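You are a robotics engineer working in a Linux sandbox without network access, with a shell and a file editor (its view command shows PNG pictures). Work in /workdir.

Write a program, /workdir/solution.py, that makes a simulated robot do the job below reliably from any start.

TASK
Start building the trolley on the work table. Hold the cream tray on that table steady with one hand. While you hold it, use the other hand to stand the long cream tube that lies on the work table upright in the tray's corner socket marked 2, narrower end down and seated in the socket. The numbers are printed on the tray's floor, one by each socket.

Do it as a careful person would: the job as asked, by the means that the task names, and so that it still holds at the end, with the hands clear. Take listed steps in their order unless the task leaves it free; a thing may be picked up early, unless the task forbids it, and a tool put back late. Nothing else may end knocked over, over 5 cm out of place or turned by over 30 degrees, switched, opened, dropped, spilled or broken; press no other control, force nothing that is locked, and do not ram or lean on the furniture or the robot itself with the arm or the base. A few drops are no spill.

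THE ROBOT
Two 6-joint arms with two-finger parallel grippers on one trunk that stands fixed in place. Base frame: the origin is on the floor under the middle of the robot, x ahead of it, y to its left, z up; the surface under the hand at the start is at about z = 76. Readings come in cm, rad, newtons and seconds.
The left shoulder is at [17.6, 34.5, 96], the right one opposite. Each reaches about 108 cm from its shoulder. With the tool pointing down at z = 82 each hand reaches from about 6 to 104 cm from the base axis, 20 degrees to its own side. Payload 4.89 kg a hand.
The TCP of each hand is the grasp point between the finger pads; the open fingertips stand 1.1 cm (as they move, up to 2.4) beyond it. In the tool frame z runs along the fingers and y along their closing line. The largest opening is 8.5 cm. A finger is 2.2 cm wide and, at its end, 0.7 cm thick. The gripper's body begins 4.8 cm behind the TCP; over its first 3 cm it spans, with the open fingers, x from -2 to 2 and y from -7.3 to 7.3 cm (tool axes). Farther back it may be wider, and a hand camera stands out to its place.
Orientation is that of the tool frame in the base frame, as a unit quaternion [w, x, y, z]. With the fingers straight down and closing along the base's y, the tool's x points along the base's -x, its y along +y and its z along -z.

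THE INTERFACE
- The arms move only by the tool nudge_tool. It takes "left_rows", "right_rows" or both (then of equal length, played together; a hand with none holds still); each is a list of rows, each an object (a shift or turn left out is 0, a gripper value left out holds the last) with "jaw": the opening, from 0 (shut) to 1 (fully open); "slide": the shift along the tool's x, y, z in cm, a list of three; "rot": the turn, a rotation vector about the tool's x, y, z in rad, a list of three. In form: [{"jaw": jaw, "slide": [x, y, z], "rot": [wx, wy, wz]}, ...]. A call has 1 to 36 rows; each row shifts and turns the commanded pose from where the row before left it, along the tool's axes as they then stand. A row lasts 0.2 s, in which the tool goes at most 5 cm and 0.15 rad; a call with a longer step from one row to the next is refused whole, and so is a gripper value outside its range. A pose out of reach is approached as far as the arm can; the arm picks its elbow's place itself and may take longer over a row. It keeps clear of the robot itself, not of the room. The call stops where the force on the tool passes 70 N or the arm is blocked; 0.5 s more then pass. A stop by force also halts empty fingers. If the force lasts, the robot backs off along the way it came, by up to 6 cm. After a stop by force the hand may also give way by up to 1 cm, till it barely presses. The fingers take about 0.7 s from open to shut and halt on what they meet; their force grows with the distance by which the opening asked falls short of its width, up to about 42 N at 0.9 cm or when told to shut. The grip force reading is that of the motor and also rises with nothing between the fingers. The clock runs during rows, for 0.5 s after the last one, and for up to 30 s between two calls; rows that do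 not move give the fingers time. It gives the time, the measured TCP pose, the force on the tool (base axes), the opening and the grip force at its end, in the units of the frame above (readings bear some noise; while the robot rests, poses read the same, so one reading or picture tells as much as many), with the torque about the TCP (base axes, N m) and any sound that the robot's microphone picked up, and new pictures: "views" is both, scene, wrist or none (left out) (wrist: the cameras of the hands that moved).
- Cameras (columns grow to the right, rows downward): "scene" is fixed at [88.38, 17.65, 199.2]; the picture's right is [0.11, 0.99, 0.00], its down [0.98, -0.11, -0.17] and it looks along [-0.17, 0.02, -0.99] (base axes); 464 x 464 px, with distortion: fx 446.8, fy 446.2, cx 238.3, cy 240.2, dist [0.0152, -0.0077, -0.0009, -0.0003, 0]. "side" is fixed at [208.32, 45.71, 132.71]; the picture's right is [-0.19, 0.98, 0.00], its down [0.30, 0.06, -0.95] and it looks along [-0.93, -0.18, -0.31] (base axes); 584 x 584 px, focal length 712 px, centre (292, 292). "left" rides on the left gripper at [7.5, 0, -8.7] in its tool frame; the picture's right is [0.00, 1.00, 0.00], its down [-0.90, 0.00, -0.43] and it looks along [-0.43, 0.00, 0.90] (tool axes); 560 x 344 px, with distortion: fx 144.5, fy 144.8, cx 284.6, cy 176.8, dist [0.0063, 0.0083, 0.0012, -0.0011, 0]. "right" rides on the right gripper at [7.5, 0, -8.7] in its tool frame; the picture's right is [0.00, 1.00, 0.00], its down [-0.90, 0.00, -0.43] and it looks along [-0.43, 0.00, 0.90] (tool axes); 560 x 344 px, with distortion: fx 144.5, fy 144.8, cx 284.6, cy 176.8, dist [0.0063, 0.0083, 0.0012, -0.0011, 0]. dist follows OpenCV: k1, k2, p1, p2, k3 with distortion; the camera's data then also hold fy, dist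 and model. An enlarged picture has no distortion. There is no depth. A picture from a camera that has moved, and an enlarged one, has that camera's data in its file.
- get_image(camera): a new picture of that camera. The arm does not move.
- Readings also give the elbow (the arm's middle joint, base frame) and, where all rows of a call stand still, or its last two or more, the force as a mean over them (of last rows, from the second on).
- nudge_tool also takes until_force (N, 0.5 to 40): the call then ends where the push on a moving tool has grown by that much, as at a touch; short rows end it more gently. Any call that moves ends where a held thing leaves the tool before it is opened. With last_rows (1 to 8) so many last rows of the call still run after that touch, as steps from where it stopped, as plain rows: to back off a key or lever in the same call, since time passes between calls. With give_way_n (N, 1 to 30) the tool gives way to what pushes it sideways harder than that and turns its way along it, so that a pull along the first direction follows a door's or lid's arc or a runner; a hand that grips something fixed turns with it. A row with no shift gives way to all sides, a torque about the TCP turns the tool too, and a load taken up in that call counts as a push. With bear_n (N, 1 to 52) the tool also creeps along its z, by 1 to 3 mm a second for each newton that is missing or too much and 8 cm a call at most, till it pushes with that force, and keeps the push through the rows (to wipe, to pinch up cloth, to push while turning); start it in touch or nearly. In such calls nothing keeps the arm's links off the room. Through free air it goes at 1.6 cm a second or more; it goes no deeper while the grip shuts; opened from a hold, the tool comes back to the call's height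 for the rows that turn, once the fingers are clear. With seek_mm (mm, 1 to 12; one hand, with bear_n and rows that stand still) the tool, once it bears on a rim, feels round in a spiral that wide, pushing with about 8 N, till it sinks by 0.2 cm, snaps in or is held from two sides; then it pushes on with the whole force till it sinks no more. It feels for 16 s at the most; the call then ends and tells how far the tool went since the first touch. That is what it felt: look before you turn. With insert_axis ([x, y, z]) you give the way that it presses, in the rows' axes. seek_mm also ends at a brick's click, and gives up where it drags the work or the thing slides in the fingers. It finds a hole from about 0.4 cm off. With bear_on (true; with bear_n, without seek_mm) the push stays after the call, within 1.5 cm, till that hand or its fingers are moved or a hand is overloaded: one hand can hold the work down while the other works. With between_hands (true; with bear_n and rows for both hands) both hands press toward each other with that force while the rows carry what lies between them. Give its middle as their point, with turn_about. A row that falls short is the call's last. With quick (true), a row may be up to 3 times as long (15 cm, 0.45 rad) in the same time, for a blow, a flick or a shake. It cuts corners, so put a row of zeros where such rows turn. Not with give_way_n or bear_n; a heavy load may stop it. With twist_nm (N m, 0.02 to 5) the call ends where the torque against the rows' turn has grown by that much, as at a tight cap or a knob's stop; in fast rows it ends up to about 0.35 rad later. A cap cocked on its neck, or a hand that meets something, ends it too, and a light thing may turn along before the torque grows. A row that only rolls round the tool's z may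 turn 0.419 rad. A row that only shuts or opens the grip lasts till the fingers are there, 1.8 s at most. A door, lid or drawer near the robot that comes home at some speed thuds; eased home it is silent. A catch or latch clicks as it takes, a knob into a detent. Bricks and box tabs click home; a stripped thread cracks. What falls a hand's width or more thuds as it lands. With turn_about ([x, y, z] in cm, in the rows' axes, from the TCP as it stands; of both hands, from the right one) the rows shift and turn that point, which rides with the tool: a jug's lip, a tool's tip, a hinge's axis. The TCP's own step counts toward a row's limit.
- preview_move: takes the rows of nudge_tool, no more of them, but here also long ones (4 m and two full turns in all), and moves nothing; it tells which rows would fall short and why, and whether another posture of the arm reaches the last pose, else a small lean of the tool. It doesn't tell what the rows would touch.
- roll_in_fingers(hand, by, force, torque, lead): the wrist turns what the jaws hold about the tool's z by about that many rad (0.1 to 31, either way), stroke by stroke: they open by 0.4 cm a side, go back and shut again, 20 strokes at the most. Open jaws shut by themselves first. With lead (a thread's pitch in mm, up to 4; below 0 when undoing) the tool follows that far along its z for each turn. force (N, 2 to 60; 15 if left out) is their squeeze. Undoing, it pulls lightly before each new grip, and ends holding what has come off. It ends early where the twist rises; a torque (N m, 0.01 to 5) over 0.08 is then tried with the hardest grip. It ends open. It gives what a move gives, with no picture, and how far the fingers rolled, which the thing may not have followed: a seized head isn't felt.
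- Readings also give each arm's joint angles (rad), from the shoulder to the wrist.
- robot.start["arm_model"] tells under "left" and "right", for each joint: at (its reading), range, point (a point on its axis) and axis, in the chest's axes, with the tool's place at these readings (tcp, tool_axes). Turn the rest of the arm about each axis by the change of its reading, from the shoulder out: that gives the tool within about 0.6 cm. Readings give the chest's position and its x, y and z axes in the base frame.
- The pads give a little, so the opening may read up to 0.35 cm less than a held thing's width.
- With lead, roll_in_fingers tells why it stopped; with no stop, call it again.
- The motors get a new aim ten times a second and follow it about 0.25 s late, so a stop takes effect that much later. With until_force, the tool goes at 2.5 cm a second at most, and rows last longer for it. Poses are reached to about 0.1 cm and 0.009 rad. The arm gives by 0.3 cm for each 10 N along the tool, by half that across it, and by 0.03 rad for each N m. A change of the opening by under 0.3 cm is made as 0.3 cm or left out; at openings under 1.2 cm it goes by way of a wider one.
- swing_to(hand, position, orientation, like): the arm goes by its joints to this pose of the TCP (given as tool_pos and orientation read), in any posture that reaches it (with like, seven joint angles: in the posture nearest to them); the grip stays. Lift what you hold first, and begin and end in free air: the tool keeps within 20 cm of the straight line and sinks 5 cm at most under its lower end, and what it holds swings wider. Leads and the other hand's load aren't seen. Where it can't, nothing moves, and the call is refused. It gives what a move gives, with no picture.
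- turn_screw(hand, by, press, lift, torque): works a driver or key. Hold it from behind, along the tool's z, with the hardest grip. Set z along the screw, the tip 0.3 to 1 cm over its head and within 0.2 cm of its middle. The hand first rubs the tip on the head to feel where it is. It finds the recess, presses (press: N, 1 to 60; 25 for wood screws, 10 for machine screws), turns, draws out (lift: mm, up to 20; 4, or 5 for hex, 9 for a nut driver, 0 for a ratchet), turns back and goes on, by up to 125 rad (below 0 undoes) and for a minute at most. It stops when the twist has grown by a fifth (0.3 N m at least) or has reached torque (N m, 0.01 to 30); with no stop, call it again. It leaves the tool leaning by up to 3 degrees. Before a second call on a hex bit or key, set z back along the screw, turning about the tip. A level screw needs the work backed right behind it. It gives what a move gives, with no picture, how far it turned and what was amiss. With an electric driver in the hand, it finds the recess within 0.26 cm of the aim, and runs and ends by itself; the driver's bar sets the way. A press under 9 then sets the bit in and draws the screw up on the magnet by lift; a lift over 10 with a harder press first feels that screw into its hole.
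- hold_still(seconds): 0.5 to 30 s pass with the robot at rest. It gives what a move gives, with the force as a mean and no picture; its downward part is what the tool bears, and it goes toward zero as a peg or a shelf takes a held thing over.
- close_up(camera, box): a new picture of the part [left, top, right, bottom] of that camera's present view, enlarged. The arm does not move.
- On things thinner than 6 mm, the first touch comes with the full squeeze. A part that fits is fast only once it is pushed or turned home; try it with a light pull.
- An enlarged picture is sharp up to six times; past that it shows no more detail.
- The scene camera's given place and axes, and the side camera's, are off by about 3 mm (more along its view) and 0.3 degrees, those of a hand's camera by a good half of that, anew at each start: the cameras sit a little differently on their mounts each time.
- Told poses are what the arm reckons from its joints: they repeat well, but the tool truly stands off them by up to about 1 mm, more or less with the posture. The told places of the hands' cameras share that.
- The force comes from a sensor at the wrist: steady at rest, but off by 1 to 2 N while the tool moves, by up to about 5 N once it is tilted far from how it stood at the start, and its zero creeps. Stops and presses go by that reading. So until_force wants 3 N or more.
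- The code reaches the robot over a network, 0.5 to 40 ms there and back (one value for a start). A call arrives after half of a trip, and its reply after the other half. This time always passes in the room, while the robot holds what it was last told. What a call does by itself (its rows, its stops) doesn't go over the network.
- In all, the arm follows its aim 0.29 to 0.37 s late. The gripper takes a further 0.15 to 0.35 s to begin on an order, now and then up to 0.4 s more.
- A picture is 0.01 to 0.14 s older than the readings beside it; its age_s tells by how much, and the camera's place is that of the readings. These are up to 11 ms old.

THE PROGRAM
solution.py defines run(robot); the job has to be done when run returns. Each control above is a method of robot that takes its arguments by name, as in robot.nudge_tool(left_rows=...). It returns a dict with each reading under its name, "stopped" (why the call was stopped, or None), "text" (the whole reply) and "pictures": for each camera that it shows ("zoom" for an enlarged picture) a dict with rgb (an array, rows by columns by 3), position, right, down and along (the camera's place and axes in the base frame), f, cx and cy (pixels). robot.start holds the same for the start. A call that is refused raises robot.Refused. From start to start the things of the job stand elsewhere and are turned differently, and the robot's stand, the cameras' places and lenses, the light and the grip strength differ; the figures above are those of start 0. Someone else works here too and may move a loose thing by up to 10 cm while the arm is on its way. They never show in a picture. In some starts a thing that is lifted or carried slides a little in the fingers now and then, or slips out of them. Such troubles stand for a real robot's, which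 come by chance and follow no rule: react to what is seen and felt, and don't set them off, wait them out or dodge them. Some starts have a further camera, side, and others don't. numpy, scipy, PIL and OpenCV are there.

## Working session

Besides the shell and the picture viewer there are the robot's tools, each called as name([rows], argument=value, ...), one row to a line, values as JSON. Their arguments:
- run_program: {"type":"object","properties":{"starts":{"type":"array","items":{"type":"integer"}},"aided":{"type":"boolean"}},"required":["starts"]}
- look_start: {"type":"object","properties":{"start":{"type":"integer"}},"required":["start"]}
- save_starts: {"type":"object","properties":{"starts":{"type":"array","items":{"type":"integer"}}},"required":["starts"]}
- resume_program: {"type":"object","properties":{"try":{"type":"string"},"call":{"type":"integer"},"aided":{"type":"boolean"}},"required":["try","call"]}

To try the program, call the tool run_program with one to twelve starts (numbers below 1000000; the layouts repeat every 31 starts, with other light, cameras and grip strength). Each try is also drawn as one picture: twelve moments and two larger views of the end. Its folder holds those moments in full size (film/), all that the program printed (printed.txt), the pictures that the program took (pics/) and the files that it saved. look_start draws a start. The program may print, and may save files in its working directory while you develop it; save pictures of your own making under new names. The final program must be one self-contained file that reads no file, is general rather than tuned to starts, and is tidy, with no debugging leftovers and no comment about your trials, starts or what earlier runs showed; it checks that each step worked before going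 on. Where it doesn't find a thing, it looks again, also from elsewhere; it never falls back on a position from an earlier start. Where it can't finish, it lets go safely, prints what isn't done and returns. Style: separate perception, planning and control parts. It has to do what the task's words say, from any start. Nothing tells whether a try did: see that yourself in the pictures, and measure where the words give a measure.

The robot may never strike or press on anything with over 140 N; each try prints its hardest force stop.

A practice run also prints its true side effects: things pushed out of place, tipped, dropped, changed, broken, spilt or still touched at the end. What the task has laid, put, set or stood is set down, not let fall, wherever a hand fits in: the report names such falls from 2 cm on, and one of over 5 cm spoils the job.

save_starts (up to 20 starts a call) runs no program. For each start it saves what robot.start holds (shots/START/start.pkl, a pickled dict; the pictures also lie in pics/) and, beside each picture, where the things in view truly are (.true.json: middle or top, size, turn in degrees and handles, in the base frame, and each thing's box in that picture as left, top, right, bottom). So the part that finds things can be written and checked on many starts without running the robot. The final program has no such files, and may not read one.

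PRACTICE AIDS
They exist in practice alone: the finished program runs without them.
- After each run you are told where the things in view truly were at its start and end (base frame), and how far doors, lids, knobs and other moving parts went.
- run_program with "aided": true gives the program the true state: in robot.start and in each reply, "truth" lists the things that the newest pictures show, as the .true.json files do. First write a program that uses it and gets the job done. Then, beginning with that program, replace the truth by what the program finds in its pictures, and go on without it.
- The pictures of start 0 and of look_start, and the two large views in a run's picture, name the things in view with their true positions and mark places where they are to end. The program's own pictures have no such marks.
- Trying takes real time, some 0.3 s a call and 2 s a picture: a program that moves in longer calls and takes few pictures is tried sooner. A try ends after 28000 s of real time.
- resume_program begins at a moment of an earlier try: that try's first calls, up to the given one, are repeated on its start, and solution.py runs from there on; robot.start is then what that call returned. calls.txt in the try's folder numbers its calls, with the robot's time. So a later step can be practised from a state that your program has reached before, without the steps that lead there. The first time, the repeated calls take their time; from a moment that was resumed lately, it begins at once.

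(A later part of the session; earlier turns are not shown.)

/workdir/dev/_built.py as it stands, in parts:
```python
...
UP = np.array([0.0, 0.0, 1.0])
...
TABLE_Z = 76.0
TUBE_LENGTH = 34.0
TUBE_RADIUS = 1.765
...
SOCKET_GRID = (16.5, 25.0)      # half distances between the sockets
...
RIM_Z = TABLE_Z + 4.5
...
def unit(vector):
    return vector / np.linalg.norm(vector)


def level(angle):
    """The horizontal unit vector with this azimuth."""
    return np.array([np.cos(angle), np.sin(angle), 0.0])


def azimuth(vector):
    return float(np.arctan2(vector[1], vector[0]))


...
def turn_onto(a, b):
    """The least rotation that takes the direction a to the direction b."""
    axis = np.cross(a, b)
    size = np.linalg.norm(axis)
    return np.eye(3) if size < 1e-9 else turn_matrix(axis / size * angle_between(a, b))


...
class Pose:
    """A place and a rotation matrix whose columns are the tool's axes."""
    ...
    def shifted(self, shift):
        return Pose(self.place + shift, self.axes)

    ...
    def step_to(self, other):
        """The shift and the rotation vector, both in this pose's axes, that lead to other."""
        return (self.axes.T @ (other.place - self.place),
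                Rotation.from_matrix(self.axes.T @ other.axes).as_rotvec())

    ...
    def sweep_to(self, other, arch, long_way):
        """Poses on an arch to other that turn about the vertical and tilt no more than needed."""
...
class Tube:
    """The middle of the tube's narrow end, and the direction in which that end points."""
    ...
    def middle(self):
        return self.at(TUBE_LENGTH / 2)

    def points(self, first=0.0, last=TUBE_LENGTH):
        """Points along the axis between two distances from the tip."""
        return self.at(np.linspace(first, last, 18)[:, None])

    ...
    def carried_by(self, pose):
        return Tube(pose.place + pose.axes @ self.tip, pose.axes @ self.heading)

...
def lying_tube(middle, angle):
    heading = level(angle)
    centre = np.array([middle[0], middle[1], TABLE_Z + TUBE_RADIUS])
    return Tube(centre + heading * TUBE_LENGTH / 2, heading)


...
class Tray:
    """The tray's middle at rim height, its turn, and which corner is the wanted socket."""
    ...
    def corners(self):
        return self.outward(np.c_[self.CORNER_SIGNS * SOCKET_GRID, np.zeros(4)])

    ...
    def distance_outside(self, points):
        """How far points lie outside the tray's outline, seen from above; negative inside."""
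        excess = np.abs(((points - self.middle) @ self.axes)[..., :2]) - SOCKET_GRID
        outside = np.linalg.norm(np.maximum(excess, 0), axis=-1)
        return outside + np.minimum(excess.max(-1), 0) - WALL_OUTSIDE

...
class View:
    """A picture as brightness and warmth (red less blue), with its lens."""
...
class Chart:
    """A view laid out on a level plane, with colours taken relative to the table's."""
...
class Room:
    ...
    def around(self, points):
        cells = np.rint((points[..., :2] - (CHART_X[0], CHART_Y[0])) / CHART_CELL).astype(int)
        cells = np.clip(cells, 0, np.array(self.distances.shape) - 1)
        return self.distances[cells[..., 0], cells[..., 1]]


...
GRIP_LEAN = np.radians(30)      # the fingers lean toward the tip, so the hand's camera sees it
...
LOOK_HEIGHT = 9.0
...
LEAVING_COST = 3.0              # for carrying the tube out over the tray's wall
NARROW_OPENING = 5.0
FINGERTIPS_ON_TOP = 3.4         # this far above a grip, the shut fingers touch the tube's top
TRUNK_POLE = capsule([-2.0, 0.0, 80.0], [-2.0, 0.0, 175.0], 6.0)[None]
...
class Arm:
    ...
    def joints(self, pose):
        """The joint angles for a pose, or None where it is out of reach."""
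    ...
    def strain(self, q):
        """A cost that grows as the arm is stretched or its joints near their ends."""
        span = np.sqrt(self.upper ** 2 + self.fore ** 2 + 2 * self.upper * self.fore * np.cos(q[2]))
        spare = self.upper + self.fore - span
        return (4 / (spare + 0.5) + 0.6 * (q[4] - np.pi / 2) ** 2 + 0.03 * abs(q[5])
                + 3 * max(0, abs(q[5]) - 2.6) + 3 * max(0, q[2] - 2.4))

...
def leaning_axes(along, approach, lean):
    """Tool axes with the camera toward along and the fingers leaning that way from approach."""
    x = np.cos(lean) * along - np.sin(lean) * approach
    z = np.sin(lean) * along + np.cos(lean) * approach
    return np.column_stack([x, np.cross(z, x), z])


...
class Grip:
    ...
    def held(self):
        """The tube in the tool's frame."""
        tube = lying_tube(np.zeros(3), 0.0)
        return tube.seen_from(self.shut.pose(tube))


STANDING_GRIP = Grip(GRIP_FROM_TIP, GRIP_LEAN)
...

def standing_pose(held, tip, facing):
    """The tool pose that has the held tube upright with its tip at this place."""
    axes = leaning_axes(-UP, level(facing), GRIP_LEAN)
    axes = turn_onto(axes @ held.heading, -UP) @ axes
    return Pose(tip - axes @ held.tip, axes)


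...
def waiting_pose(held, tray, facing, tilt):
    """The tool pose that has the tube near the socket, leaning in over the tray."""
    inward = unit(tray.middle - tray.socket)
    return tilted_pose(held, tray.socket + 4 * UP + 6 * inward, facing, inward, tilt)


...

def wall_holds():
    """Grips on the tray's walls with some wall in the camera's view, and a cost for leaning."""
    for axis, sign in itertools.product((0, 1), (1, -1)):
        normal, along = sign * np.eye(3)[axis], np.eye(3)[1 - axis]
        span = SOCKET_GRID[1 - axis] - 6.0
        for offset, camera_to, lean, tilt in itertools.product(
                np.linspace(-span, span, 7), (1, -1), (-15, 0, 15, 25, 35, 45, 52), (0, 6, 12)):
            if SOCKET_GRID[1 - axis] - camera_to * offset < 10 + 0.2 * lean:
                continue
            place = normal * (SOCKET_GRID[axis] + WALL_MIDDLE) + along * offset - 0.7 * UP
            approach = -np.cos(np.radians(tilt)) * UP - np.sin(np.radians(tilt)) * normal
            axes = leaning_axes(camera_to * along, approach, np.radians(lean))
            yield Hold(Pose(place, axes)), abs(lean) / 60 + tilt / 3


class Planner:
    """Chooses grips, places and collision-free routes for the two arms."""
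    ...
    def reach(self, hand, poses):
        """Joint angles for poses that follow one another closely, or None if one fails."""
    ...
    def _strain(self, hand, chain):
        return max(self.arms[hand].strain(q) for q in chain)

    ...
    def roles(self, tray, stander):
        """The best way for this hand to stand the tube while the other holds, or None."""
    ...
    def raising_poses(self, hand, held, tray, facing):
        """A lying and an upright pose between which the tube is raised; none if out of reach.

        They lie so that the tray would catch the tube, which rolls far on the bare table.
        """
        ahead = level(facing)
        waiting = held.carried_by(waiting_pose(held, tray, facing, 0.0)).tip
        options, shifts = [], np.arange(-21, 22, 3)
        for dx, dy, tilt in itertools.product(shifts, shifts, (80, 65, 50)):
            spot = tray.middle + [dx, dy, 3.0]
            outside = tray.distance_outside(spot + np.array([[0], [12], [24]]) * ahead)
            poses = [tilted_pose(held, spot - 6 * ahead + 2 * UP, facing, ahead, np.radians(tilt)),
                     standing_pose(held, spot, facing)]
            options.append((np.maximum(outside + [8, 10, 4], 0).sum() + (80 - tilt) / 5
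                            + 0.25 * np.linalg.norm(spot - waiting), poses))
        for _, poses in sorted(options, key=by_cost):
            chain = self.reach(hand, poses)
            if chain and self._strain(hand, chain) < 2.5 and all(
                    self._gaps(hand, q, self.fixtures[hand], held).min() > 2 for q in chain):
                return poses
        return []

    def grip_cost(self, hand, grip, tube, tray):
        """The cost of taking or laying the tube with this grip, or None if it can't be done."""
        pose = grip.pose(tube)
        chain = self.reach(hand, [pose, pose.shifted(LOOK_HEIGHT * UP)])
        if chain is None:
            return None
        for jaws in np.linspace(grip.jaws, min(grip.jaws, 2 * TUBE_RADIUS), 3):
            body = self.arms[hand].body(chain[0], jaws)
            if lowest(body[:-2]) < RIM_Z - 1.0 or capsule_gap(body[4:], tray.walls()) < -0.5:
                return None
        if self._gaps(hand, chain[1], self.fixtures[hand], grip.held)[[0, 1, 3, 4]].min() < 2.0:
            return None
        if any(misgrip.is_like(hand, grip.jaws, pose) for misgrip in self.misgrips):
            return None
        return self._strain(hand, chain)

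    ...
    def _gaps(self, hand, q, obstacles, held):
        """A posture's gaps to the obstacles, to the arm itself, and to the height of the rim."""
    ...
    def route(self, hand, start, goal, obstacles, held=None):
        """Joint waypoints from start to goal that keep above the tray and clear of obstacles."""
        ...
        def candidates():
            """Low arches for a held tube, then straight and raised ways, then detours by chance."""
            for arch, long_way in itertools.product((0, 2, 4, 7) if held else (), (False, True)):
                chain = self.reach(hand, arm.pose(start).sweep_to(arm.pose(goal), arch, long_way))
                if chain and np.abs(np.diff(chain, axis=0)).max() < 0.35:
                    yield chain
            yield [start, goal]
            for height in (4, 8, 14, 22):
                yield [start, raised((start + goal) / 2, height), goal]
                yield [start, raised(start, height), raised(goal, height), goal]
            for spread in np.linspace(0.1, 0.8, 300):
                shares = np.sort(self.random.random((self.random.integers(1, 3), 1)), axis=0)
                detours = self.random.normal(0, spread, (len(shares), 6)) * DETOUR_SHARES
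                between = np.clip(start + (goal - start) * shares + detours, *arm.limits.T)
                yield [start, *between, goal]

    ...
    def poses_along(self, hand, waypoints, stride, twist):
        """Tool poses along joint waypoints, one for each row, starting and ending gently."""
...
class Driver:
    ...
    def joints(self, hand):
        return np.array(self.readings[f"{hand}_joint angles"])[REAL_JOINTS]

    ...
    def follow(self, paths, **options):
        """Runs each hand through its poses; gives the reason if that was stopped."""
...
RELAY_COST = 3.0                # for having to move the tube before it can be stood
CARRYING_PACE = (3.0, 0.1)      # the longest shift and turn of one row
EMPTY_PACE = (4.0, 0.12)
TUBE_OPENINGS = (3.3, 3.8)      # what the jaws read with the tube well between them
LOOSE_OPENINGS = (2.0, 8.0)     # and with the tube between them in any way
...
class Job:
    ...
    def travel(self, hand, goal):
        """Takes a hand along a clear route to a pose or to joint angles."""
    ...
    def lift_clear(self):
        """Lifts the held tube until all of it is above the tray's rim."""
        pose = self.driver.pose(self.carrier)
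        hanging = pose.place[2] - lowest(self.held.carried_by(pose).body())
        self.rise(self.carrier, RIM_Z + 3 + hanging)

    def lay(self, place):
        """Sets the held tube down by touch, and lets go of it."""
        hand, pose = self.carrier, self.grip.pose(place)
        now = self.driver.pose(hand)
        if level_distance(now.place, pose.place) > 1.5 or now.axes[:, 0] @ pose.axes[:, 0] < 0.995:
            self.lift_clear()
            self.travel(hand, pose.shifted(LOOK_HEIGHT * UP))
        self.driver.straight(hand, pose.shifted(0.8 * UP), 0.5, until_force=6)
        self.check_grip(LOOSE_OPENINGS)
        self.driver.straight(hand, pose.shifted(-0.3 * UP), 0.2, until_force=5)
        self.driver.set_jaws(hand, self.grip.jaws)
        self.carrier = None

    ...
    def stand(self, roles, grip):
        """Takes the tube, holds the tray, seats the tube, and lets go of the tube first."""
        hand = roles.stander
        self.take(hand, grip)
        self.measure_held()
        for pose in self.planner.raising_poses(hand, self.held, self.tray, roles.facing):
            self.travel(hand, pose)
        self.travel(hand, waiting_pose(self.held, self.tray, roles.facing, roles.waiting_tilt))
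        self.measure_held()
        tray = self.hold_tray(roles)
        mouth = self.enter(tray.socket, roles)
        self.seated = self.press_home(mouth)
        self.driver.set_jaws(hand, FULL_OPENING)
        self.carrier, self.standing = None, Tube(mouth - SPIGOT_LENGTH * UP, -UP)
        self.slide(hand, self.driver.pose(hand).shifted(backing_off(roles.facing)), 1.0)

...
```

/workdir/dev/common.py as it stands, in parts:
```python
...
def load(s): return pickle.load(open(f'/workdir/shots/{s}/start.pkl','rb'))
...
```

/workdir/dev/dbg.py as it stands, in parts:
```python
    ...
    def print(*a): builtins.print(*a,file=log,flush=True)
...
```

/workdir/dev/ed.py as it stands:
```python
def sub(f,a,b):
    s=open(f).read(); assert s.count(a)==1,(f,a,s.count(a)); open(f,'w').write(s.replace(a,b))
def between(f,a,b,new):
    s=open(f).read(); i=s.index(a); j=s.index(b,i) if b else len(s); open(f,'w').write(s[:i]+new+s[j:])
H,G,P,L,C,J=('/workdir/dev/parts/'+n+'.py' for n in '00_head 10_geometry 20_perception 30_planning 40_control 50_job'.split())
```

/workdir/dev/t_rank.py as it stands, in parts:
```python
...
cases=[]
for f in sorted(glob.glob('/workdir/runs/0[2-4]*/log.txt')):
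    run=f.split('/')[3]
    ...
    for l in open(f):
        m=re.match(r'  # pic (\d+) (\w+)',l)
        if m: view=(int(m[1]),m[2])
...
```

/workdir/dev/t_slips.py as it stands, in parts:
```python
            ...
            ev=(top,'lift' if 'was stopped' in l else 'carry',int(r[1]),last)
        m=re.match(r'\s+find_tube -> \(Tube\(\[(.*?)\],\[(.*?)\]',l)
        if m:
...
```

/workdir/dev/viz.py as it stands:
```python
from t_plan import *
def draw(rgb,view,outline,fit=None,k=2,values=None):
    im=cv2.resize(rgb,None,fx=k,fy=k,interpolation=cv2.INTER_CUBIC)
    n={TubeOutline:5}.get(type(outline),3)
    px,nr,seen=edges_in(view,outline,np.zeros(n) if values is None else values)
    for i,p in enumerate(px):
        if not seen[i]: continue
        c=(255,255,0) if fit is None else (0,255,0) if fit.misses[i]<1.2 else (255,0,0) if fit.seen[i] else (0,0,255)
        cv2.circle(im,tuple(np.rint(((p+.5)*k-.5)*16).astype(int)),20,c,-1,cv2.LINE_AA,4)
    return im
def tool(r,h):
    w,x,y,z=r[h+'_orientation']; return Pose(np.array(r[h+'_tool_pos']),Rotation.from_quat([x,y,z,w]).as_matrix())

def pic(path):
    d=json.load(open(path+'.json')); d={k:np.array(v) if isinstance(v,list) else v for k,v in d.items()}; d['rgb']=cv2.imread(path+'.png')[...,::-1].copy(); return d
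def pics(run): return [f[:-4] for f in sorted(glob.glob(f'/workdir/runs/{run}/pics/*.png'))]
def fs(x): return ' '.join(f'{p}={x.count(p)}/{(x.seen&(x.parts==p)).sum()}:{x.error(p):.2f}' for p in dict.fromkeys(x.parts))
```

```bash
cd /workdir/dev; python - <<'E'
from ed import *
sub(L,'''def standing_pose(held, tip, facing):
    """The tool pose that has the held tube upright with its tip at this place."""
    axes = leaning_axes(-UP, level(facing), GRIP_LEAN)
    axes = turn_onto(axes @ held.heading, -UP) @ axes
    return Pose(tip - axes @ held.tip, axes)
''','''def holding_pose(held, tube, axes):
    """The tool pose, turned as little as possible from these axes, that has the held tube there."""
    axes = turn_onto(axes @ held.heading, tube.heading) @ axes
    return Pose(tube.tip - axes @ held.tip, axes)


def standing_pose(held, tip, facing):
    """The tool pose that has the held tube upright with its tip at this place."""
    return holding_pose(held, Tube(tip, -UP), leaning_axes(-UP, level(facing), GRIP_LEAN))
''')
sub(L,'''def wall_holds():''','''def would_roll(tube, tray, room):
    """Whether the tube, if it fell from here, would glance off a wall or miss the bare table."""
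    if tray.distance_outside(tube.middle) < -3:
        return False
    if tray.distance_outside(tube.points()).min() > 1:
        return room.around(tube.middle) < 3
    beyond = abs((tube.middle - tray.middle) @ tray.axes)[:2] - SOCKET_GRID
    return abs(tube.heading @ tray.axes[:, beyond.argmax()]) < 0.995 or beyond.min() > -6


def wall_crossings(tray):
    """Ways to take the lying tube end first over a wall, each as the tube outside and inside."""
    for axis, sign, turn, share, distance in itertools.product(
            (0, 1), (1, -1), (0, np.pi), np.linspace(-1, 1, 5), (21, 16, 11)):
        normal, along = sign * tray.axes[:, axis], tray.axes[:, 1 - axis]
        gate = tray.middle + SOCKET_GRID[axis] * normal + share * (SOCKET_GRID[1 - axis] - 8) * along
        yield [lying_tube(gate + out * normal, azimuth(normal) + turn) for out in (distance, -7)]


def wall_holds():''')
sub(L,'''            chain = self.reach(hand, poses)
            if chain and self._strain(hand, chain) < 2.5 and all(
                    self._gaps(hand, q, self.fixtures[hand], held).min() > 2 for q in chain):
                return poses
        return []
''','''            if self._can_hold(hand, held, poses):
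                return poses
        return []

    def _can_hold(self, hand, held, poses):
        """Whether the arm reaches these poses with ease, and has room there for the held tube."""
        chain = self.reach(hand, poses)
        return bool(chain) and self._strain(hand, chain) < 2.5 and all(
            self._gaps(hand, q, self.fixtures[hand], held).min() > 2 for q in chain)

    def _sweeps(self, hand, start, goal, arches):
        """Joint angles along those sweeps from one pose to another that the arm can follow."""
        for arch, long_way in itertools.product(arches, (False, True)):
            chain = self.reach(hand, start.sweep_to(goal, arch, long_way))
            if chain and np.abs(np.diff(chain, axis=0)).max() < 0.35:
                yield chain

    def crossing(self, hand, grip, held, start, goal, tray, room):
        """The poses, if any, by way of which the lying tube is best taken into or out of the tray."""
        def rows(a, b):
            return (np.linalg.norm(a.step_to(b), axis=1) / CARRYING_PACE).max()

        def leg_cost(a, b):
            for chain in self._sweeps(hand, a, b, [0]):
                poses = [self.arms[hand].pose(q) for q in chain[1:]]
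                risky = sum(would_roll(held.carried_by(pose), tray, room) for pose in poses)
                return rows(*poses[:2]) * (len(poses) + ROLLING_COST * risky)
            return np.inf

        leaves, enters = (tray.distance_outside(held.carried_by(pose).middle) < 0
                          for pose in (start, goal))
        ways = []
        for tubes in wall_crossings(tray) if leaves != enters else ():
            poses = [holding_pose(held, tube, grip.pose(tube).axes).shifted(LOOK_HEIGHT * UP)
                     for tube in (tubes[::-1] if leaves else tubes)]
            ways.append((sum(map(rows, [start, *poses], [*poses, goal])), poses))
        best, best_cost = [], leg_cost(start, goal)
        for least_cost, poses in sorted(ways, key=by_cost):
            if least_cost < best_cost and self._can_hold(hand, held, poses):
                cost = sum(map(leg_cost, [start, *poses], [*poses, goal]))
                if cost < best_cost:
                    best, best_cost = poses, cost
        return best
''')
sub(L,'''            for arch, long_way in itertools.product((0, 2, 4, 7) if held else (), (False, True)):
                chain = self.reach(hand, arm.pose(start).sweep_to(arm.pose(goal), arch, long_way))
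                if chain and np.abs(np.diff(chain, axis=0)).max() < 0.35:
                    yield chain
''','''            if held:
                yield from self._sweeps(hand, arm.pose(start), arm.pose(goal), (0, 2, 4, 7))
''')
sub(L,'''NARROW_OPENING = 5.0
''','''ROLLING_COST = 40.0             # for each row in which a falling tube would roll away
CARRYING_PACE = (3.0, 0.1)      # the longest shift and turn of one row
EMPTY_PACE = (4.0, 0.12)
NARROW_OPENING = 5.0
''')
sub(J,'''CARRYING_PACE = (3.0, 0.1)      # the longest shift and turn of one row
EMPTY_PACE = (4.0, 0.12)
''','')
sub(J,'''    def lay(self, place):''','''    def carry(self, goal):
        """Takes the lying tube to a pose; over a wall of the tray it goes end first."""
        hand = self.carrier
        for pose in self.planner.crossing(hand, self.grip, self.held, self.driver.pose(hand), goal,
                                          self.tray, self.room):
            self.travel(hand, pose)
        self.travel(hand, goal)

    def lay(self, place):''')
sub(J,'''            self.lift_clear()
            self.travel(hand, pose.shifted(LOOK_HEIGHT * UP))
''','''            self.lift_clear()
            self.carry(pose.shifted(LOOK_HEIGHT * UP))
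''')
sub(J,'''        for pose in self.planner.raising_poses(hand, self.held, self.tray, roles.facing):
            self.travel(hand, pose)
        self.travel(hand, waiting_pose(self.held, self.tray, roles.facing, roles.waiting_tilt))
''','''        first, *further = self.planner.raising_poses(hand, self.held, self.tray, roles.facing) + [
            waiting_pose(self.held, self.tray, roles.facing, roles.waiting_tilt)]
        self.carry(first)
        for pose in further:
            self.travel(hand, pose)
''')
E
awk 'length>100' parts/*.py
cat > t_cross.py <<'E'
from viz import *
import re,sys,pickle
# the first 'stand' of each logged run, and its room
cases=[]
for f in sorted(glob.glob('/workdir/runs/0[2-4]*/log.txt')):
    run=f.split('/')[3]
    if run[:3] not in ('029','030','032','033','036','046'): continue
    s=int(run.split('start')[1])
    for l in open(f):
        m=re.match(r'  # pic (\d+) (\w+)',l)
        if m: view=(int(m[1]),m[2])
        m=re.match(r'  find_tray -> Tray\(\[\s*(\S+)\s+(\S+)\s*\],([-\d.]+),s=\[\s*(\S+)\s+(\S+)\s*\]',l)
        if m:
            tray=Tray(np.array([float(m[1]),float(m[2]),RIM_Z]),np.radians(float(m[3])))
            tray=replace(tray,wanted=int(np.linalg.norm(tray.corners[:,:2]-[float(m[4]),float(m[5])],axis=1).argmin()))
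        m=re.match(r'  find_tube -> \(Tube\(\[(.*?)\],\[(.*?)\]',l)
        if m: tube=Tube(*(np.array(x.split(),float) for x in m.groups())); tube=Tube(tube.tip,unit(tube.heading))
        m=re.match(r'stand Roles\((\w+),([-\d]+)',l)
        if m and tray.distance_outside(tube.middle)>0: c=(run,s,view,tray,tube,m[1],np.radians(float(m[2])))
    cases.append(c)
seen=set()
def risk(P,hand,held,way,tray,room):
    n=r=0
    for a,b in zip(way,way[1:]):
        A=P.arms[hand]; route=P.route(hand,A.joints(a),A.joints(b),P.fixtures[hand][:-1],held)
        ps=P.poses_along(hand,route,*CARRYING_PACE); n+=len(ps); r+=sum(would_roll(held.carried_by(p),tray,room) for p in ps)
    return n,int(r)
tot=np.zeros(4)
for run,s,(n,cam),tray,tube,hand,facing in cases:
    P=Planner(load(s%31)); p=pics(run); k=sum('000_' in x.split('/')[-1][:4] for x in p)
    room=Chart(View(pic(p[n+k-1]),cam),TABLE_Z+TUBE_RADIUS).room(tube)
    g=STANDING_GRIP; start=g.pose(tube).shifted(9*UP); rp=P.raising_poses(hand,g.held,tray,facing)
    if not rp: print(run,'no raising'); continue
    t0=time.process_time(); via=P.crossing(hand,g,g.held,start,rp[0],tray,room); t0=time.process_time()-t0
    a,b=risk(P,hand,g.held,[start,rp[0]],tray,room),risk(P,hand,g.held,[start,*via,rp[0]],tray,room); tot+=a+b
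    print(f'{run:18s} L{s%31:2d} {hand:5s} d0={tray.distance_outside(tube.middle):.0f}',a,b,len(via) and round(tray.distance_outside(g.held.carried_by(via[0]).middle)),f'{t0:.1f}s',flush=True)
print(tot)
E
timeout 570 python t_cross.py
```

```text
        gate = tray.middle + SOCKET_GRID[axis] * normal + share * (SOCKET_GRID[1 - axis] - 8) * along
        """The poses, if any, by way of which the lying tube is best taken into or out of the tray."""
029_start160       L 5 right d0=14 (12, 5) (38, 0) 19 0.2s
029_start161       L 6 left  d0=19 (16, 3) (46, 0) 19 0.2s
029_start162 no raising
029_start163       L 8 left  d0=29 (26, 9) (43, 0) 19 0.2s
029_start164       L 9 right d0=26 (12, 7) (12, 7) 0 0.0s
029_start165       L10 left  d0=27 (20, 2) (48, 0) 19 0.3s
029_start166       L11 right d0=14 (15, 7) (15, 7) 0 0.0s
029_start167       L12 right d0=27 (15, 2) (15, 2) 0 0.2s
029_start168       L13 right d0=15 (21, 3) (21, 3) 0 0.2s
029_start169       L14 left  d0=18 (18, 2) (47, 0) 19 0.4s
029_start170       L15 left  d0=14 (19, 3) (46, 0) 19 0.2s
029_start171       L16 right d0=21 (16, 3) (30, 0) 19 0.1s
030_start152036    L12 right d0=28 (16, 3) (41, 0) 19 0.1s
030_start277743    L14 left  d0=20 (18, 3) (47, 0) 19 0.4s
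030_start3107 no raising
030_start340519    L15 left  d0=14 (19, 3) (45, 0) 19 0.2s
030_start466082    L28 right d0=16 (16, 4) (16, 4) 0 0.0s
030_start48211     L 6 left  d0=22 (16, 2) (49, 0) 19 0.3s
030_start523970    L 8 left  d0=31 (27, 9) (44, 0) 19 0.2s
030_start618455    L 5 right d0=18 (14, 3) (49, 0) 19 0.3s
030_start731298    L 8 left  d0=27 (23, 4) (47, 3) 14 0.7s
030_start864011    L10 left  d0=20 (18, 3) (47, 0) 19 0.3s
030_start90417     L21 left  d0=17 (19, 2) (47, 0) 19 0.3s
030_start990123    L14 left  d0=19 (18, 3) (47, 0) 19 0.3s
032_start201       L15 left  d0=16 (20, 3) (46, 0) 19 0.2s
032_start202       L16 right d0=21 (16, 3) (30, 0) 19 0.1s
032_start203       L17 left  d0=26 (19, 2) (46, 0) 19 0.2s
032_start204       L18 left  d0=28 (24, 9) (38, 0) 19 0.1s
032_start205       L19 left  d0=31 (22, 4) (43, 0) 14 0.1s
032_start206       L20 right d0=18 (14, 4) (14, 4) 0 0.2s
032_start207       L21 left  d0=24 (21, 3) (46, 0) 19 0.3s
032_start208       L22 left  d0=20 (20, 2) (48, 0) 19 0.3s
032_start209       L23 right d0=20 (15, 3) (47, 0) 19 0.1s
032_start210       L24 left  d0=13 (15, 2) (43, 0) 19 0.2s
032_start211       L25 left  d0=26 (24, 3) (36, 0) 19 0.1s
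032_start212       L26 right d0=13 (19, 5) (19, 5) 0 0.2s
033_start213       L27 right d0=15 (20, 7) (20, 7) 0 0.0s
033_start214       L28 right d0=16 (16, 4) (16, 4) 0 0.0s
033_start215       L29 left  d0=14 (20, 3) (55, 0) 19 0.4s
033_start216       L30 left  d0=25 (21, 3) (50, 0) 19 0.4s
033_start217       L 0 left  d0=3 (11, 3) (11, 3) 0 0.4s
033_start218       L 1 left  d0=13 (17, 3) (54, 0) 19 0.4s
033_start219       L 2 left  d0=29 (26, 3) (31, 0) 14 0.1s
033_start220       L 3 left  d0=27 (25, 8) (42, 0) 9 0.1s
033_start221       L 4 left  d0=15 (14, 2) (43, 0) 19 0.2s
033_start222       L 5 right d0=15 (14, 2) (49, 0) 19 0.3s
033_start223       L 6 left  d0=20 (16, 2) (46, 0) 19 0.2s
033_start224 no raising
036_start225       L 8 left  d0=23 (22, 6) (47, 3) 14 0.7s
036_start226       L 9 right d0=30 (16, 7) (16, 7) 0 0.0s
036_start227       L10 left  d0=26 (22, 8) (36, 0) 14 0.1s
036_start228       L11 right d0=27 (17, 5) (17, 5) 0 0.0s
036_start229       L12 right d0=28 (16, 2) (16, 2) 0 0.2s
036_start230       L13 right d0=15 (21, 3) (21, 3) 0 0.2s
036_start231       L14 left  d0=12 (16, 3) (47, 0) 19 0.3s
036_start232       L15 left  d0=22 (23, 3) (48, 0) 19 0.4s
036_start233       L16 right d0=21 (16, 3) (30, 0) 19 0.1s
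036_start234       L17 left  d0=19 (17, 3) (44, 0) 19 0.2s
036_start235       L18 left  d0=29 (25, 9) (38, 0) 19 0.1s
036_start236       L19 left  d0=31 (22, 4) (43, 0) 14 0.2s
046_start237       L20 right d0=19 (13, 4) (13, 4) 0 0.2s
046_start238       L21 left  d0=12 (17, 3) (48, 0) 19 0.4s
046_start239       L22 left  d0=23 (20, 3) (39, 0) 19 0.2s
046_start240       L23 right d0=19 (15, 3) (15, 3) 0 0.2s
046_start241       L24 left  d0=15 (15, 3) (43, 0) 19 0.2s
046_start242       L25 left  d0=16 (21, 4) (59, 0) 19 0.6s
046_start243       L26 right d0=21 (17, 3) (17, 3) 0 0.2s
046_start244       L27 right d0=15 (20, 10) (20, 10) 0 0.0s
046_start245       L28 right d0=15 (16, 4) (16, 4) 0 0.0s
046_start246       L29 left  d0=13 (20, 3) (49, 0) 19 0.3s
046_start247       L30 left  d0=18 (24, 7) (49, 0) 19 0.3s
046_start248       L 0 left  d0=20 (17, 2) (34, 2) 19 0.4s
[1271.  273. 2518.   95.]
```

```bash
cd /workdir/dev; python - <<'E'
s=open('t_cross.py').read()
head=s[:s.index('tot=np.zeros(4)')]
open('t_cross_lib.py','w').write(head)
E
cat > t_cross2.py <<'E'
from t_cross_lib import *
import collections
done=set()
for run,s,(n,cam),tray,tube,hand,facing in cases:
    if s%31 not in (7,9,11,12,13,20,26,27,28) or s%31 in done: continue
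    done.add(s%31)
    P=Planner(load(s%31)); A=P.arms[hand]; g=STANDING_GRIP; held=g.held; start=g.pose(tube).shifted(9*UP); rp=P.raising_poses(hand,held,tray,facing)
    print(run,s%31,hand,'tray',tray.middle[:2],round(np.degrees(tray.yaw)),'tube',tube.middle[:2].round(),round(np.degrees(azimuth(tube.heading))),'facing',round(np.degrees(facing)),'q5',A.joints(start)[5].round(2),rp and (held.carried_by(rp[0]).middle.round(),A.joints(rp[0])[5].round(2)))
    for tubes in wall_crossings(tray):
        if np.linalg.norm(tubes[0].middle-tube.middle)>30 or tray.distance_outside(tubes[0].middle)<12 or tray.distance_outside(tubes[0].middle)>16: continue
        poses=[holding_pose(held,t,g.pose(t).axes).shifted(9*UP) for t in tubes]
        qs=[A.joints(p) for p in poses]
        print('   ',tubes[0].middle[:2].round(),round(np.degrees(azimuth(tubes[0].heading))),[q if q is None else (round(A.strain(q),1),round(q[4],1),round(q[5],1),round(P._gaps(hand,q,P.fixtures[hand],held).min(),1)) for q in qs],[len(list(P._sweeps(hand,a,b,[0]))) for a,b in zip([start,*poses],[*poses,rp[0]])] if rp else '')
E
python t_cross2.py | sed 's/np.float64//g'
```

```text
029_start162 7 right tray [92.83 42.93] 51 tube [ 75. -11.] 146 facing 57 q5 0.71 []
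    [85.  7.] -129 [None, None] 
    [79. 12.] -129 [None, None] 
    [72. 18.] -129 [None, None] 
    [85.  7.] 51 [((1.2), (1.3), (2.7), (4.5)), None] 
    [79. 12.] 51 [((1.1), (1.4), (2.8), (4.5)), None] 
    [72. 18.] 51 [((1.3), (1.4), (2.9), (4.5)), None] 
029_start164 9 right tray [102.15  21.39] 67 tube [ 76. -15.] -157 facing 34 q5 -0.16 (array([87., 10., 96.]), (-0.17))
    [105. -15.] -113 [None, None] [0, 0, 0]
    [ 97. -12.] -113 [None, None] [0, 0, 0]
    [89. -8.] -113 [None, None] [0, 0, 0]
    [81. -5.] -113 [((3.3), (1.9), (-0.7), (4.5)), None] [1, 0, 0]
    [74. -2.] -113 [((0.8), (1.9), (-0.7), (4.5)), None] [1, 0, 0]
    [105. -15.] 67 [None, None] [0, 0, 0]
    [ 97. -12.] 67 [None, None] [0, 0, 0]
    [89. -8.] 67 [((0.7), (1.1), (2.2), (4.5)), None] [1, 0, 0]
    [81. -5.] 67 [((0.5), (1.2), (2.3), (4.5)), None] [1, 0, 0]
    [74. -2.] 67 [((0.4), (1.2), (2.3), (4.5)), None] [1, 0, 0]
029_start166 11 right tray [90.78 40.53] 133 tube [77. -3.] 160 facing 41 q5 0.56 (array([75., 24., 96.]), (-0.1))
    [101.   5.] -47 [None, None] [0, 0, 0]
    [101.   5.] 133 [None, None] [0, 0, 0]
    [67.  6.] -137 [((0.8), (1.7), (-0.2), (4.5)), None] [1, 0, 0]
    [64.  9.] -137 [((0.7), (1.7), (-0.2), (4.5)), None] [1, 0, 0]
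    [61. 12.] -137 [((0.7), (1.6), (-0.1), (4.5)), None] [1, 0, 0]
    [58. 16.] -137 [((0.8), (1.6), (-0.1), (4.5)), None] [1, 0, 0]
    [67.  6.] 43 [((1.2), (1.4), (2.9), (4.5)), None] [1, 0, 0]
    [64.  9.] 43 [((1.3), (1.5), (2.9), (4.5)), None] [1, 0, 0]
    [61. 12.] 43 [None, None] [0, 0, 0]
    [58. 16.] 43 [None, None] [0, 0, 0]
029_start167 12 right tray [76.36 35.58] 114 tube [ 75. -14.] 147 facing 37 q5 0.64 (array([69., 23., 93.]), (0.01))
    [90.  6.] -66 [None, None] [0, 0, 0]
    [82.  2.] -66 [((1.5), (2.1), (-1.5), (4.5)), None] [0, 0, 0]
    [74. -1.] -66 [((0.6), (2.1), (-1.5), (4.5)), ((1.3), (2.1), (-1.2), (4.5))] [1, 1, 0]
    [90.  6.] 114 [None, None] [0, 0, 0]
    [82.  2.] 114 [((1.1), (1.1), (1.4), (4.5)), ((3.6), (1.1), (1.7), (4.5))] [1, 1, 0]
    [74. -1.] 114 [((0.5), (1.1), (1.4), (4.5)), ((0.6), (1.1), (1.7), (4.5))] [1, 1, 0]
029_start168 13 right tray [74.45 30.43] 21 tube [ 70. -15.] 146 facing 64 q5 0.66 (array([69., 31., 96.]), (-0.43))
    [50.  3.] -159 [((0.2), (1.5), (0.2), (4.5)), None] [1, 0, 0]
    [50.  3.] 21 [((1.2), (1.7), (-2.9), (4.5)), None] [1, 0, 0]
    [ 81. -11.] -69 [((0.6), (2.1), (-1.6), (4.5)), ((1.1), (2.1), (-1.3), (4.5))] [1, 1, 0]
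    [85. -9.] -69 [((0.8), (2.1), (-1.6), (4.5)), None] [1, 0, 0]
    [89. -8.] -69 [((2.1), (2.1), (-1.6), (4.5)), None] [0, 0, 0]
    [93. -6.] -69 [None, None] [0, 0, 0]
    [97. -5.] -69 [None, None] [0, 0, 0]
    [ 81. -11.] 111 [((0.6), (1.1), (1.3), (4.5)), ((0.7), (1.0), (1.6), (4.5))] [1, 1, 0]
    [85. -9.] 111 [((0.8), (1.1), (1.3), (4.5)), ((1.0), (1.0), (1.6), (4.5))] [1, 1, 0]
    [89. -8.] 111 [((2.0), (1.1), (1.3), (4.5)), None] [1, 0, 0]
    [93. -6.] 111 [None, None] [0, 0, 0]
    [97. -5.] 111 [None, None] [0, 0, 0]
030_start466082 28 right tray [90.53 29.7 ] 126 tube [ 75. -15.] 146 facing 30 q5 0.65 (array([85., 15., 96.]), (-0.04))
    [96. -7.] -54 [None, None] [0, 0, 0]
    [96. -7.] 126 [None, None] [0, 0, 0]
    [63. -1.] -144 [((0.3), (1.7), (-0.2), (4.5)), None] [1, 0, 0]
    [60.  2.] -144 [((0.3), (1.6), (-0.1), (4.5)), None] [1, 0, 0]
    [57.  5.] -144 [((0.3), (1.6), (-0.1), (4.5)), None] [1, 0, 0]
    [63. -1.] 36 [((1.3), (1.5), (2.9), (4.5)), None] [1, 0, 0]
    [60.  2.] 36 [None, None] [0, 0, 0]
    [57.  5.] 36 [None, None] [0, 0, 0]
032_start206 20 right tray [88.03 31.59] 140 tube [ 71. -12.] 161 facing 36 q5 0.45 (array([82., 18., 96.]), (-0.11))
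    [68. -5.] -130 [((0.4), (1.8), (-0.4), (4.5)), None] [1, 0, 0]
    [65. -2.] -130 [((0.4), (1.8), (-0.4), (4.5)), None] [1, 0, 0]
    [62.  0.] -130 [((0.3), (1.8), (-0.3), (4.5)), None] [1, 0, 0]
    [58.  3.] -130 [((0.3), (1.7), (-0.3), (4.5)), None] [1, 0, 0]
    [55.  6.] -130 [((0.3), (1.7), (-0.2), (4.5)), None] [1, 0, 0]
    [68. -5.] 50 [((0.4), (1.3), (2.6), (4.5)), ((1.5), (1.4), (2.8), (4.5))] [1, 1, 0]
    [65. -2.] 50 [((0.5), (1.3), (2.7), (4.5)), ((1.5), (1.4), (2.8), (4.5))] [1, 1, 0]
    [62.  0.] 50 [((0.7), (1.3), (2.7), (4.5)), ((1.5), (1.4), (2.8), (4.5))] [1, 1, 0]
    [58.  3.] 50 [((0.8), (1.4), (2.8), (4.5)), ((1.6), (1.4), (2.9), (4.5))] [1, 1, 0]
    [55.  6.] 50 [((1.0), (1.4), (2.9), (4.5)), ((1.6), (1.5), (2.9), (4.5))] [1, 1, 0]
032_start212 26 right tray [83.72 33.3 ] 103 tube [66. -3.] 129 facing 36 q5 1.14 (array([74., 25., 96.]), (0.01))
    [91.  2.] -77 [None, None] [0, 0, 0]
    [83. -0.] -77 [((1.9), (2.1), (-1.3), (4.5)), None] [0, 0, 0]
    [74. -2.] -77 [((0.6), (2.1), (-1.3), (4.5)), None] [1, 0, 0]
    [91.  2.] 103 [None, None] [0, 0, 0]
    [83. -0.] 103 [((0.8), (1.0), (1.6), (4.5)), None] [1, 0, 0]
    [74. -2.] 103 [((0.5), (1.0), (1.6), (4.5)), ((0.8), (1.1), (1.9), (4.5))] [1, 1, 0]
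    [46. 16.] -167 [((0.3), (1.3), (0.4), (4.5)), None] [1, 0, 0]
    [46. 16.] 13 [((0.3), (1.9), (-2.6), (4.5)), ((1.0), (1.8), (-2.7), (4.5))] [1, 1, 0]
033_start213 27 right tray [90.31 30.06] 25 tube [ 79. -15.] 147 facing 56 q5 0.63 (array([82., 18., 96.]), (-0.49))
    [68.  1.] -155 [((0.5), (1.6), (-0.0), (4.5)), None] [1, 0, 0]
    [64.  9.] -155 [((0.7), (1.5), (0.1), (4.5)), None] [1, 0, 0]
    [68.  1.] 25 [None, None] [0, 0, 0]
    [64.  9.] 25 [None, None] [0, 0, 0]
    [100. -11.] -65 [None, None] [0, 0, 0]
    [104.  -9.] -65 [None, None] [0, 0, 0]
    [108.  -7.] -65 [None, None] [0, 0, 0]
    [100. -11.] 115 [None, None] [0, 0, 0]
    [104.  -9.] 115 [None, None] [0, 0, 0]
    [108.  -7.] 115 [None, None] [0, 0, 0]
```

```bash
cd /workdir/dev; python - <<'E'
from ed import *
between(L,'def would_roll','def wall_holds','''def would_roll(tube, tray, room):
    """Whether the tube, falling from here, would topple, glance off a wall or miss the table."""
    if tray.distance_outside(tube.middle) < -3:
        return False
    if tube.heading[2] < -0.7:
        return True
    if tray.distance_outside(tube.points()).min() > 1:
        return room.around(tube.middle) < 3
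    beyond = abs((tube.middle - tray.middle) @ tray.axes)[:2] - SOCKET_GRID
    squareness = abs(level(azimuth(tube.heading)) @ tray.axes[:, beyond.argmax()])
    return squareness < 0.995 or beyond.min() > -6


def wall_crossings(tray):
    """Ways to take the tube end first over a wall: the tube outside and inside, and a cost."""
    for axis, sign, tip_to, share, dip, outside, inside in itertools.product(
            (0, 1), (1, -1), (1, -1), np.linspace(-1, 1, 5), np.radians([0, 20, 35]),
            (21, 16, 11), (7, 3)):
        normal, along = sign * tray.axes[:, axis], tray.axes[:, 1 - axis]
        gate = SOCKET_GRID[axis] * normal + share * (SOCKET_GRID[1 - axis] - 8) * along
        heading = np.cos(dip) * tip_to * normal - np.sin(dip) * UP
        tip = tray.middle + gate + heading * TUBE_LENGTH / 2
        tip[2] = RIM_Z + 3 + TUBE_RADIUS
        yield [Tube(tip + out * normal, heading) for out in (outside, -inside)], 40 * dip - 2 * inside


''')
between(L,'    def crossing(self','    def grip_cost','''    def _carrying_cost(self, hand, held, start, goal, tray, room):
        """The rows of a sweep with the held tube, with a surcharge where it would roll away."""
        chain = next(self._sweeps(hand, start, goal, ARCHES), None)
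        if chain is None:
            return 30 * ROLLING_COST
        poses = [self.arms[hand].pose(q) for q in chain]
        return sum(carrying_rows(a, b) * (1 + ROLLING_COST * would_roll(held.carried_by(b), tray, room))
                   for a, b in zip(poses, poses[1:]))

    def crossing(self, hand, grip, held, start, goal, tray, room):
        """The poses, if any, by way of which the tube is best taken into or out of the tray."""
        leaves, enters = (tray.distance_outside(held.carried_by(pose).middle) < 0
                          for pose in (start, goal))
        if leaves == enters:
            return []
        ways = []
        for tubes, cost in wall_crossings(tray):
            poses = [holding_pose(held, tube, grip.pose(tube).axes) for tube in tubes]
            way = [start, *(poses[::-1] if leaves else poses), goal]
            if self.reach(hand, poses):
                ways.append((cost + sum(map(carrying_rows, way, way[1:])), cost, way))
        best, best_cost = [], self._carrying_cost(hand, held, start, goal, tray, room)
        for least_cost, cost, way in sorted(ways, key=by_cost):
            if least_cost < best_cost and self._can_hold(hand, held, way[1:3]):
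                cost += sum(self._carrying_cost(hand, held, a, b, tray, room)
                            for a, b in zip(way, way[1:]))
                if cost < best_cost:
                    best, best_cost = way[1:3], cost
        return best

''')
sub(L,'''def would_roll''','''def carrying_rows(start, goal):
    return (np.linalg.norm(start.step_to(goal), axis=1) / CARRYING_PACE).max()


def would_roll''')
sub(L,'arm.pose(goal), (0, 2, 4, 7))','arm.pose(goal))')
sub(L,'''    def _sweeps(self, hand, start, goal, arches):''','''    def _sweeps(self, hand, start, goal):''')
sub(L,'''itertools.product(arches, (False, True))''','''itertools.product((0, 2, 4, 7), (False, True))''')
sub(L,'self._sweeps(hand, start, goal, ARCHES)','self._sweeps(hand, start, goal)')
s=open('t_cross.py').read()
s=s.replace("""    if not rp: print(run,'no raising'); continue
""","""    rp=rp or [waiting_pose(g.held,tray,facing,np.radians(15))]
    if P.arms[hand].joints(rp[0]) is None: rp=[waiting_pose(g.held,tray,facing,0.)]
""").replace("len(via) and round(tray.distance_outside(g.held.carried_by(via[0]).middle))","[round(tray.distance_outside(g.held.carried_by(v).middle)) for v in via+rp[:1]],[round(np.degrees(np.arcsin(-g.held.carried_by(v).heading[2]))) for v in via[:1]+rp[:1]]")
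open('t_cross.py','w').write(s)
E
timeout 570 python t_cross.py
```

```text
029_start160       L 5 right d0=14 (12, 5) (38, 0) [19, -9, -13] [0, 25] 0.4s
029_start161       L 6 left  d0=19 (16, 3) (46, 0) [19, -9, -13] [0, 10] 0.4s
029_start162       L 7 right d0=35 (25, 10) (25, 10) [-5] [90] 0.1s
029_start163       L 8 left  d0=29 (26, 9) (43, 0) [19, -9, -12] [0, 10] 0.4s
029_start164       L 9 right d0=26 (12, 7) (12, 7) [-2] [40] 0.2s
029_start165       L10 left  d0=27 (20, 2) (48, 0) [19, -9, -11] [0, 10] 0.6s
029_start166       L11 right d0=14 (15, 7) (15, 7) [-4] [40] 0.1s
029_start167       L12 right d0=27 (15, 2) (41, 0) [19, -9, -10] [20, 25] 0.7s
029_start168       L13 right d0=15 (21, 3) (52, 0) [19, -5, -13] [0, 40] 0.8s
029_start169       L14 left  d0=18 (18, 2) (47, 0) [19, -9, -11] [0, 10] 0.8s
029_start170       L15 left  d0=14 (19, 3) (46, 0) [19, -9, -10] [0, 10] 0.6s
029_start171       L16 right d0=21 (16, 3) (30, 0) [19, -9, -15] [0, 25] 0.2s
030_start152036    L12 right d0=28 (16, 3) (41, 0) [19, -9, -10] [0, 25] 0.3s
030_start277743    L14 left  d0=20 (18, 3) (47, 0) [19, -9, -11] [0, 10] 0.8s
030_start3107      L 7 right d0=24 (27, 8) (27, 8) [-5] [90] 0.1s
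030_start340519    L15 left  d0=14 (19, 3) (45, 0) [19, -9, -10] [0, 10] 0.6s
030_start466082    L28 right d0=16 (16, 4) (32, 0) [19, -5, -10] [20, 40] 0.3s
030_start48211     L 6 left  d0=22 (16, 2) (49, 0) [19, -9, -13] [0, 10] 0.6s
030_start523970    L 8 left  d0=31 (27, 9) (44, 0) [19, -9, -12] [0, 10] 0.5s
030_start618455    L 5 right d0=18 (14, 3) (49, 0) [19, -9, -13] [0, 25] 0.7s
030_start731298    L 8 left  d0=27 (23, 4) (41, 0) [19, -9, -12] [35, 10] 2.3s
030_start864011    L10 left  d0=20 (18, 3) (47, 0) [19, -9, -11] [0, 10] 0.6s
030_start90417     L21 left  d0=17 (19, 2) (47, 0) [19, -9, -11] [0, 10] 0.8s
030_start990123    L14 left  d0=19 (18, 3) (47, 0) [19, -9, -11] [0, 10] 0.7s
032_start201       L15 left  d0=16 (20, 3) (46, 0) [19, -9, -10] [0, 10] 0.6s
032_start202       L16 right d0=21 (16, 3) (30, 0) [19, -9, -15] [0, 25] 0.2s
032_start203       L17 left  d0=26 (19, 2) (46, 0) [19, -9, -12] [0, 10] 0.4s
032_start204       L18 left  d0=28 (24, 9) (38, 0) [19, -9, -11] [0, 10] 0.2s
032_start205       L19 left  d0=31 (22, 4) (43, 0) [14, -9, -15] [0, 25] 0.3s
032_start206       L20 right d0=18 (14, 4) (33, 0) [19, -5, -12] [20, 40] 0.4s
032_start207       L21 left  d0=24 (21, 3) (46, 0) [19, -9, -11] [0, 10] 0.6s
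032_start208       L22 left  d0=20 (20, 2) (48, 0) [19, -9, -14] [0, 10] 0.6s
032_start209       L23 right d0=20 (15, 3) (47, 0) [19, -9, -12] [0, 40] 0.4s
032_start210       L24 left  d0=13 (15, 2) (43, 0) [19, -9, -15] [0, 10] 0.4s
032_start211       L25 left  d0=26 (24, 3) (36, 0) [19, -9, -13] [0, 10] 0.3s
032_start212       L26 right d0=13 (19, 5) (57, 0) [19, -9, -12] [20, 40] 1.1s
033_start213       L27 right d0=15 (20, 5) (33, 0) [19, -5, -6] [35, 40] 0.2s
033_start214       L28 right d0=16 (16, 4) (32, 0) [19, -5, -10] [20, 40] 0.3s
033_start215       L29 left  d0=14 (20, 3) (55, 0) [19, -9, -10] [0, 10] 1.2s
033_start216       L30 left  d0=25 (21, 3) (50, 0) [19, -9, -14] [0, 10] 0.7s
033_start217       L 0 left  d0=3 (11, 3) (11, 3) [-17] [10] 3.2s
033_start218       L 1 left  d0=13 (17, 3) (54, 0) [19, -9, -10] [0, 10] 0.9s
033_start219       L 2 left  d0=29 (26, 2) (31, 0) [14, -9, -13] [0, 10] 0.2s
033_start220       L 3 left  d0=27 (25, 8) (42, 0) [9, -9, -16] [0, 10] 0.3s
033_start221       L 4 left  d0=15 (14, 2) (43, 0) [19, -9, -14] [0, 10] 0.4s
033_start222       L 5 right d0=15 (14, 2) (49, 0) [19, -9, -13] [0, 25] 0.6s
033_start223       L 6 left  d0=20 (16, 2) (46, 0) [19, -9, -13] [0, 10] 0.4s
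033_start224       L 7 right d0=30 (22, 9) (22, 9) [-5] [90] 0.1s
036_start225       L 8 left  d0=23 (22, 6) (40, 0) [19, -9, -12] [35, 10] 2.1s
036_start226       L 9 right d0=30 (16, 7) (16, 7) [-2] [40] 0.2s
036_start227       L10 left  d0=26 (22, 8) (36, 0) [14, -9, -12] [0, 10] 0.2s
036_start228       L11 right d0=27 (17, 5) (17, 5) [-6] [40] 0.1s
036_start229       L12 right d0=28 (16, 2) (41, 0) [19, -9, -10] [0, 25] 0.3s
036_start230       L13 right d0=15 (21, 3) (52, 0) [19, -5, -13] [0, 40] 0.7s
036_start231       L14 left  d0=12 (16, 3) (47, 0) [19, -9, -11] [0, 10] 0.7s
036_start232       L15 left  d0=22 (23, 3) (48, 0) [19, -9, -10] [0, 10] 0.7s
036_start233       L16 right d0=21 (16, 3) (30, 0) [19, -9, -15] [0, 25] 0.2s
036_start234       L17 left  d0=19 (17, 3) (44, 0) [19, -9, -12] [0, 10] 0.4s
036_start235       L18 left  d0=29 (25, 9) (38, 0) [19, -9, -11] [0, 10] 0.2s
036_start236       L19 left  d0=31 (22, 4) (43, 0) [14, -9, -18] [0, 25] 0.3s
046_start237       L20 right d0=19 (13, 4) (30, 0) [19, -5, -12] [20, 40] 0.3s
046_start238       L21 left  d0=12 (17, 3) (48, 0) [19, -9, -11] [0, 10] 0.7s
046_start239       L22 left  d0=23 (20, 3) (39, 0) [19, -9, -16] [0, 10] 0.3s
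046_start240       L23 right d0=19 (15, 3) (47, 0) [19, -9, -12] [0, 40] 0.4s
046_start241       L24 left  d0=15 (15, 3) (43, 0) [19, -9, -15] [0, 10] 0.4s
046_start242       L25 left  d0=16 (21, 4) (37, 0) [19, -9, -13] [20, 10] 0.9s
046_start243       L26 right d0=21 (17, 3) (54, 0) [19, -9, -12] [20, 40] 0.9s
046_start244       L27 right d0=15 (20, 7) (33, 0) [19, -5, -4] [35, 40] 0.2s
046_start245       L28 right d0=15 (16, 4) (32, 0) [19, -5, -10] [20, 40] 0.3s
046_start246       L29 left  d0=13 (20, 3) (49, 0) [19, -9, -10] [0, 10] 0.8s
046_start247       L30 left  d0=18 (24, 7) (49, 0) [19, -9, -15] [0, 10] 0.6s
046_start248       L 0 left  d0=20 (17, 2) (36, 0) [19, -9, -17] [20, 10] 0.7s
[1345.  294. 2889.   56.]
```

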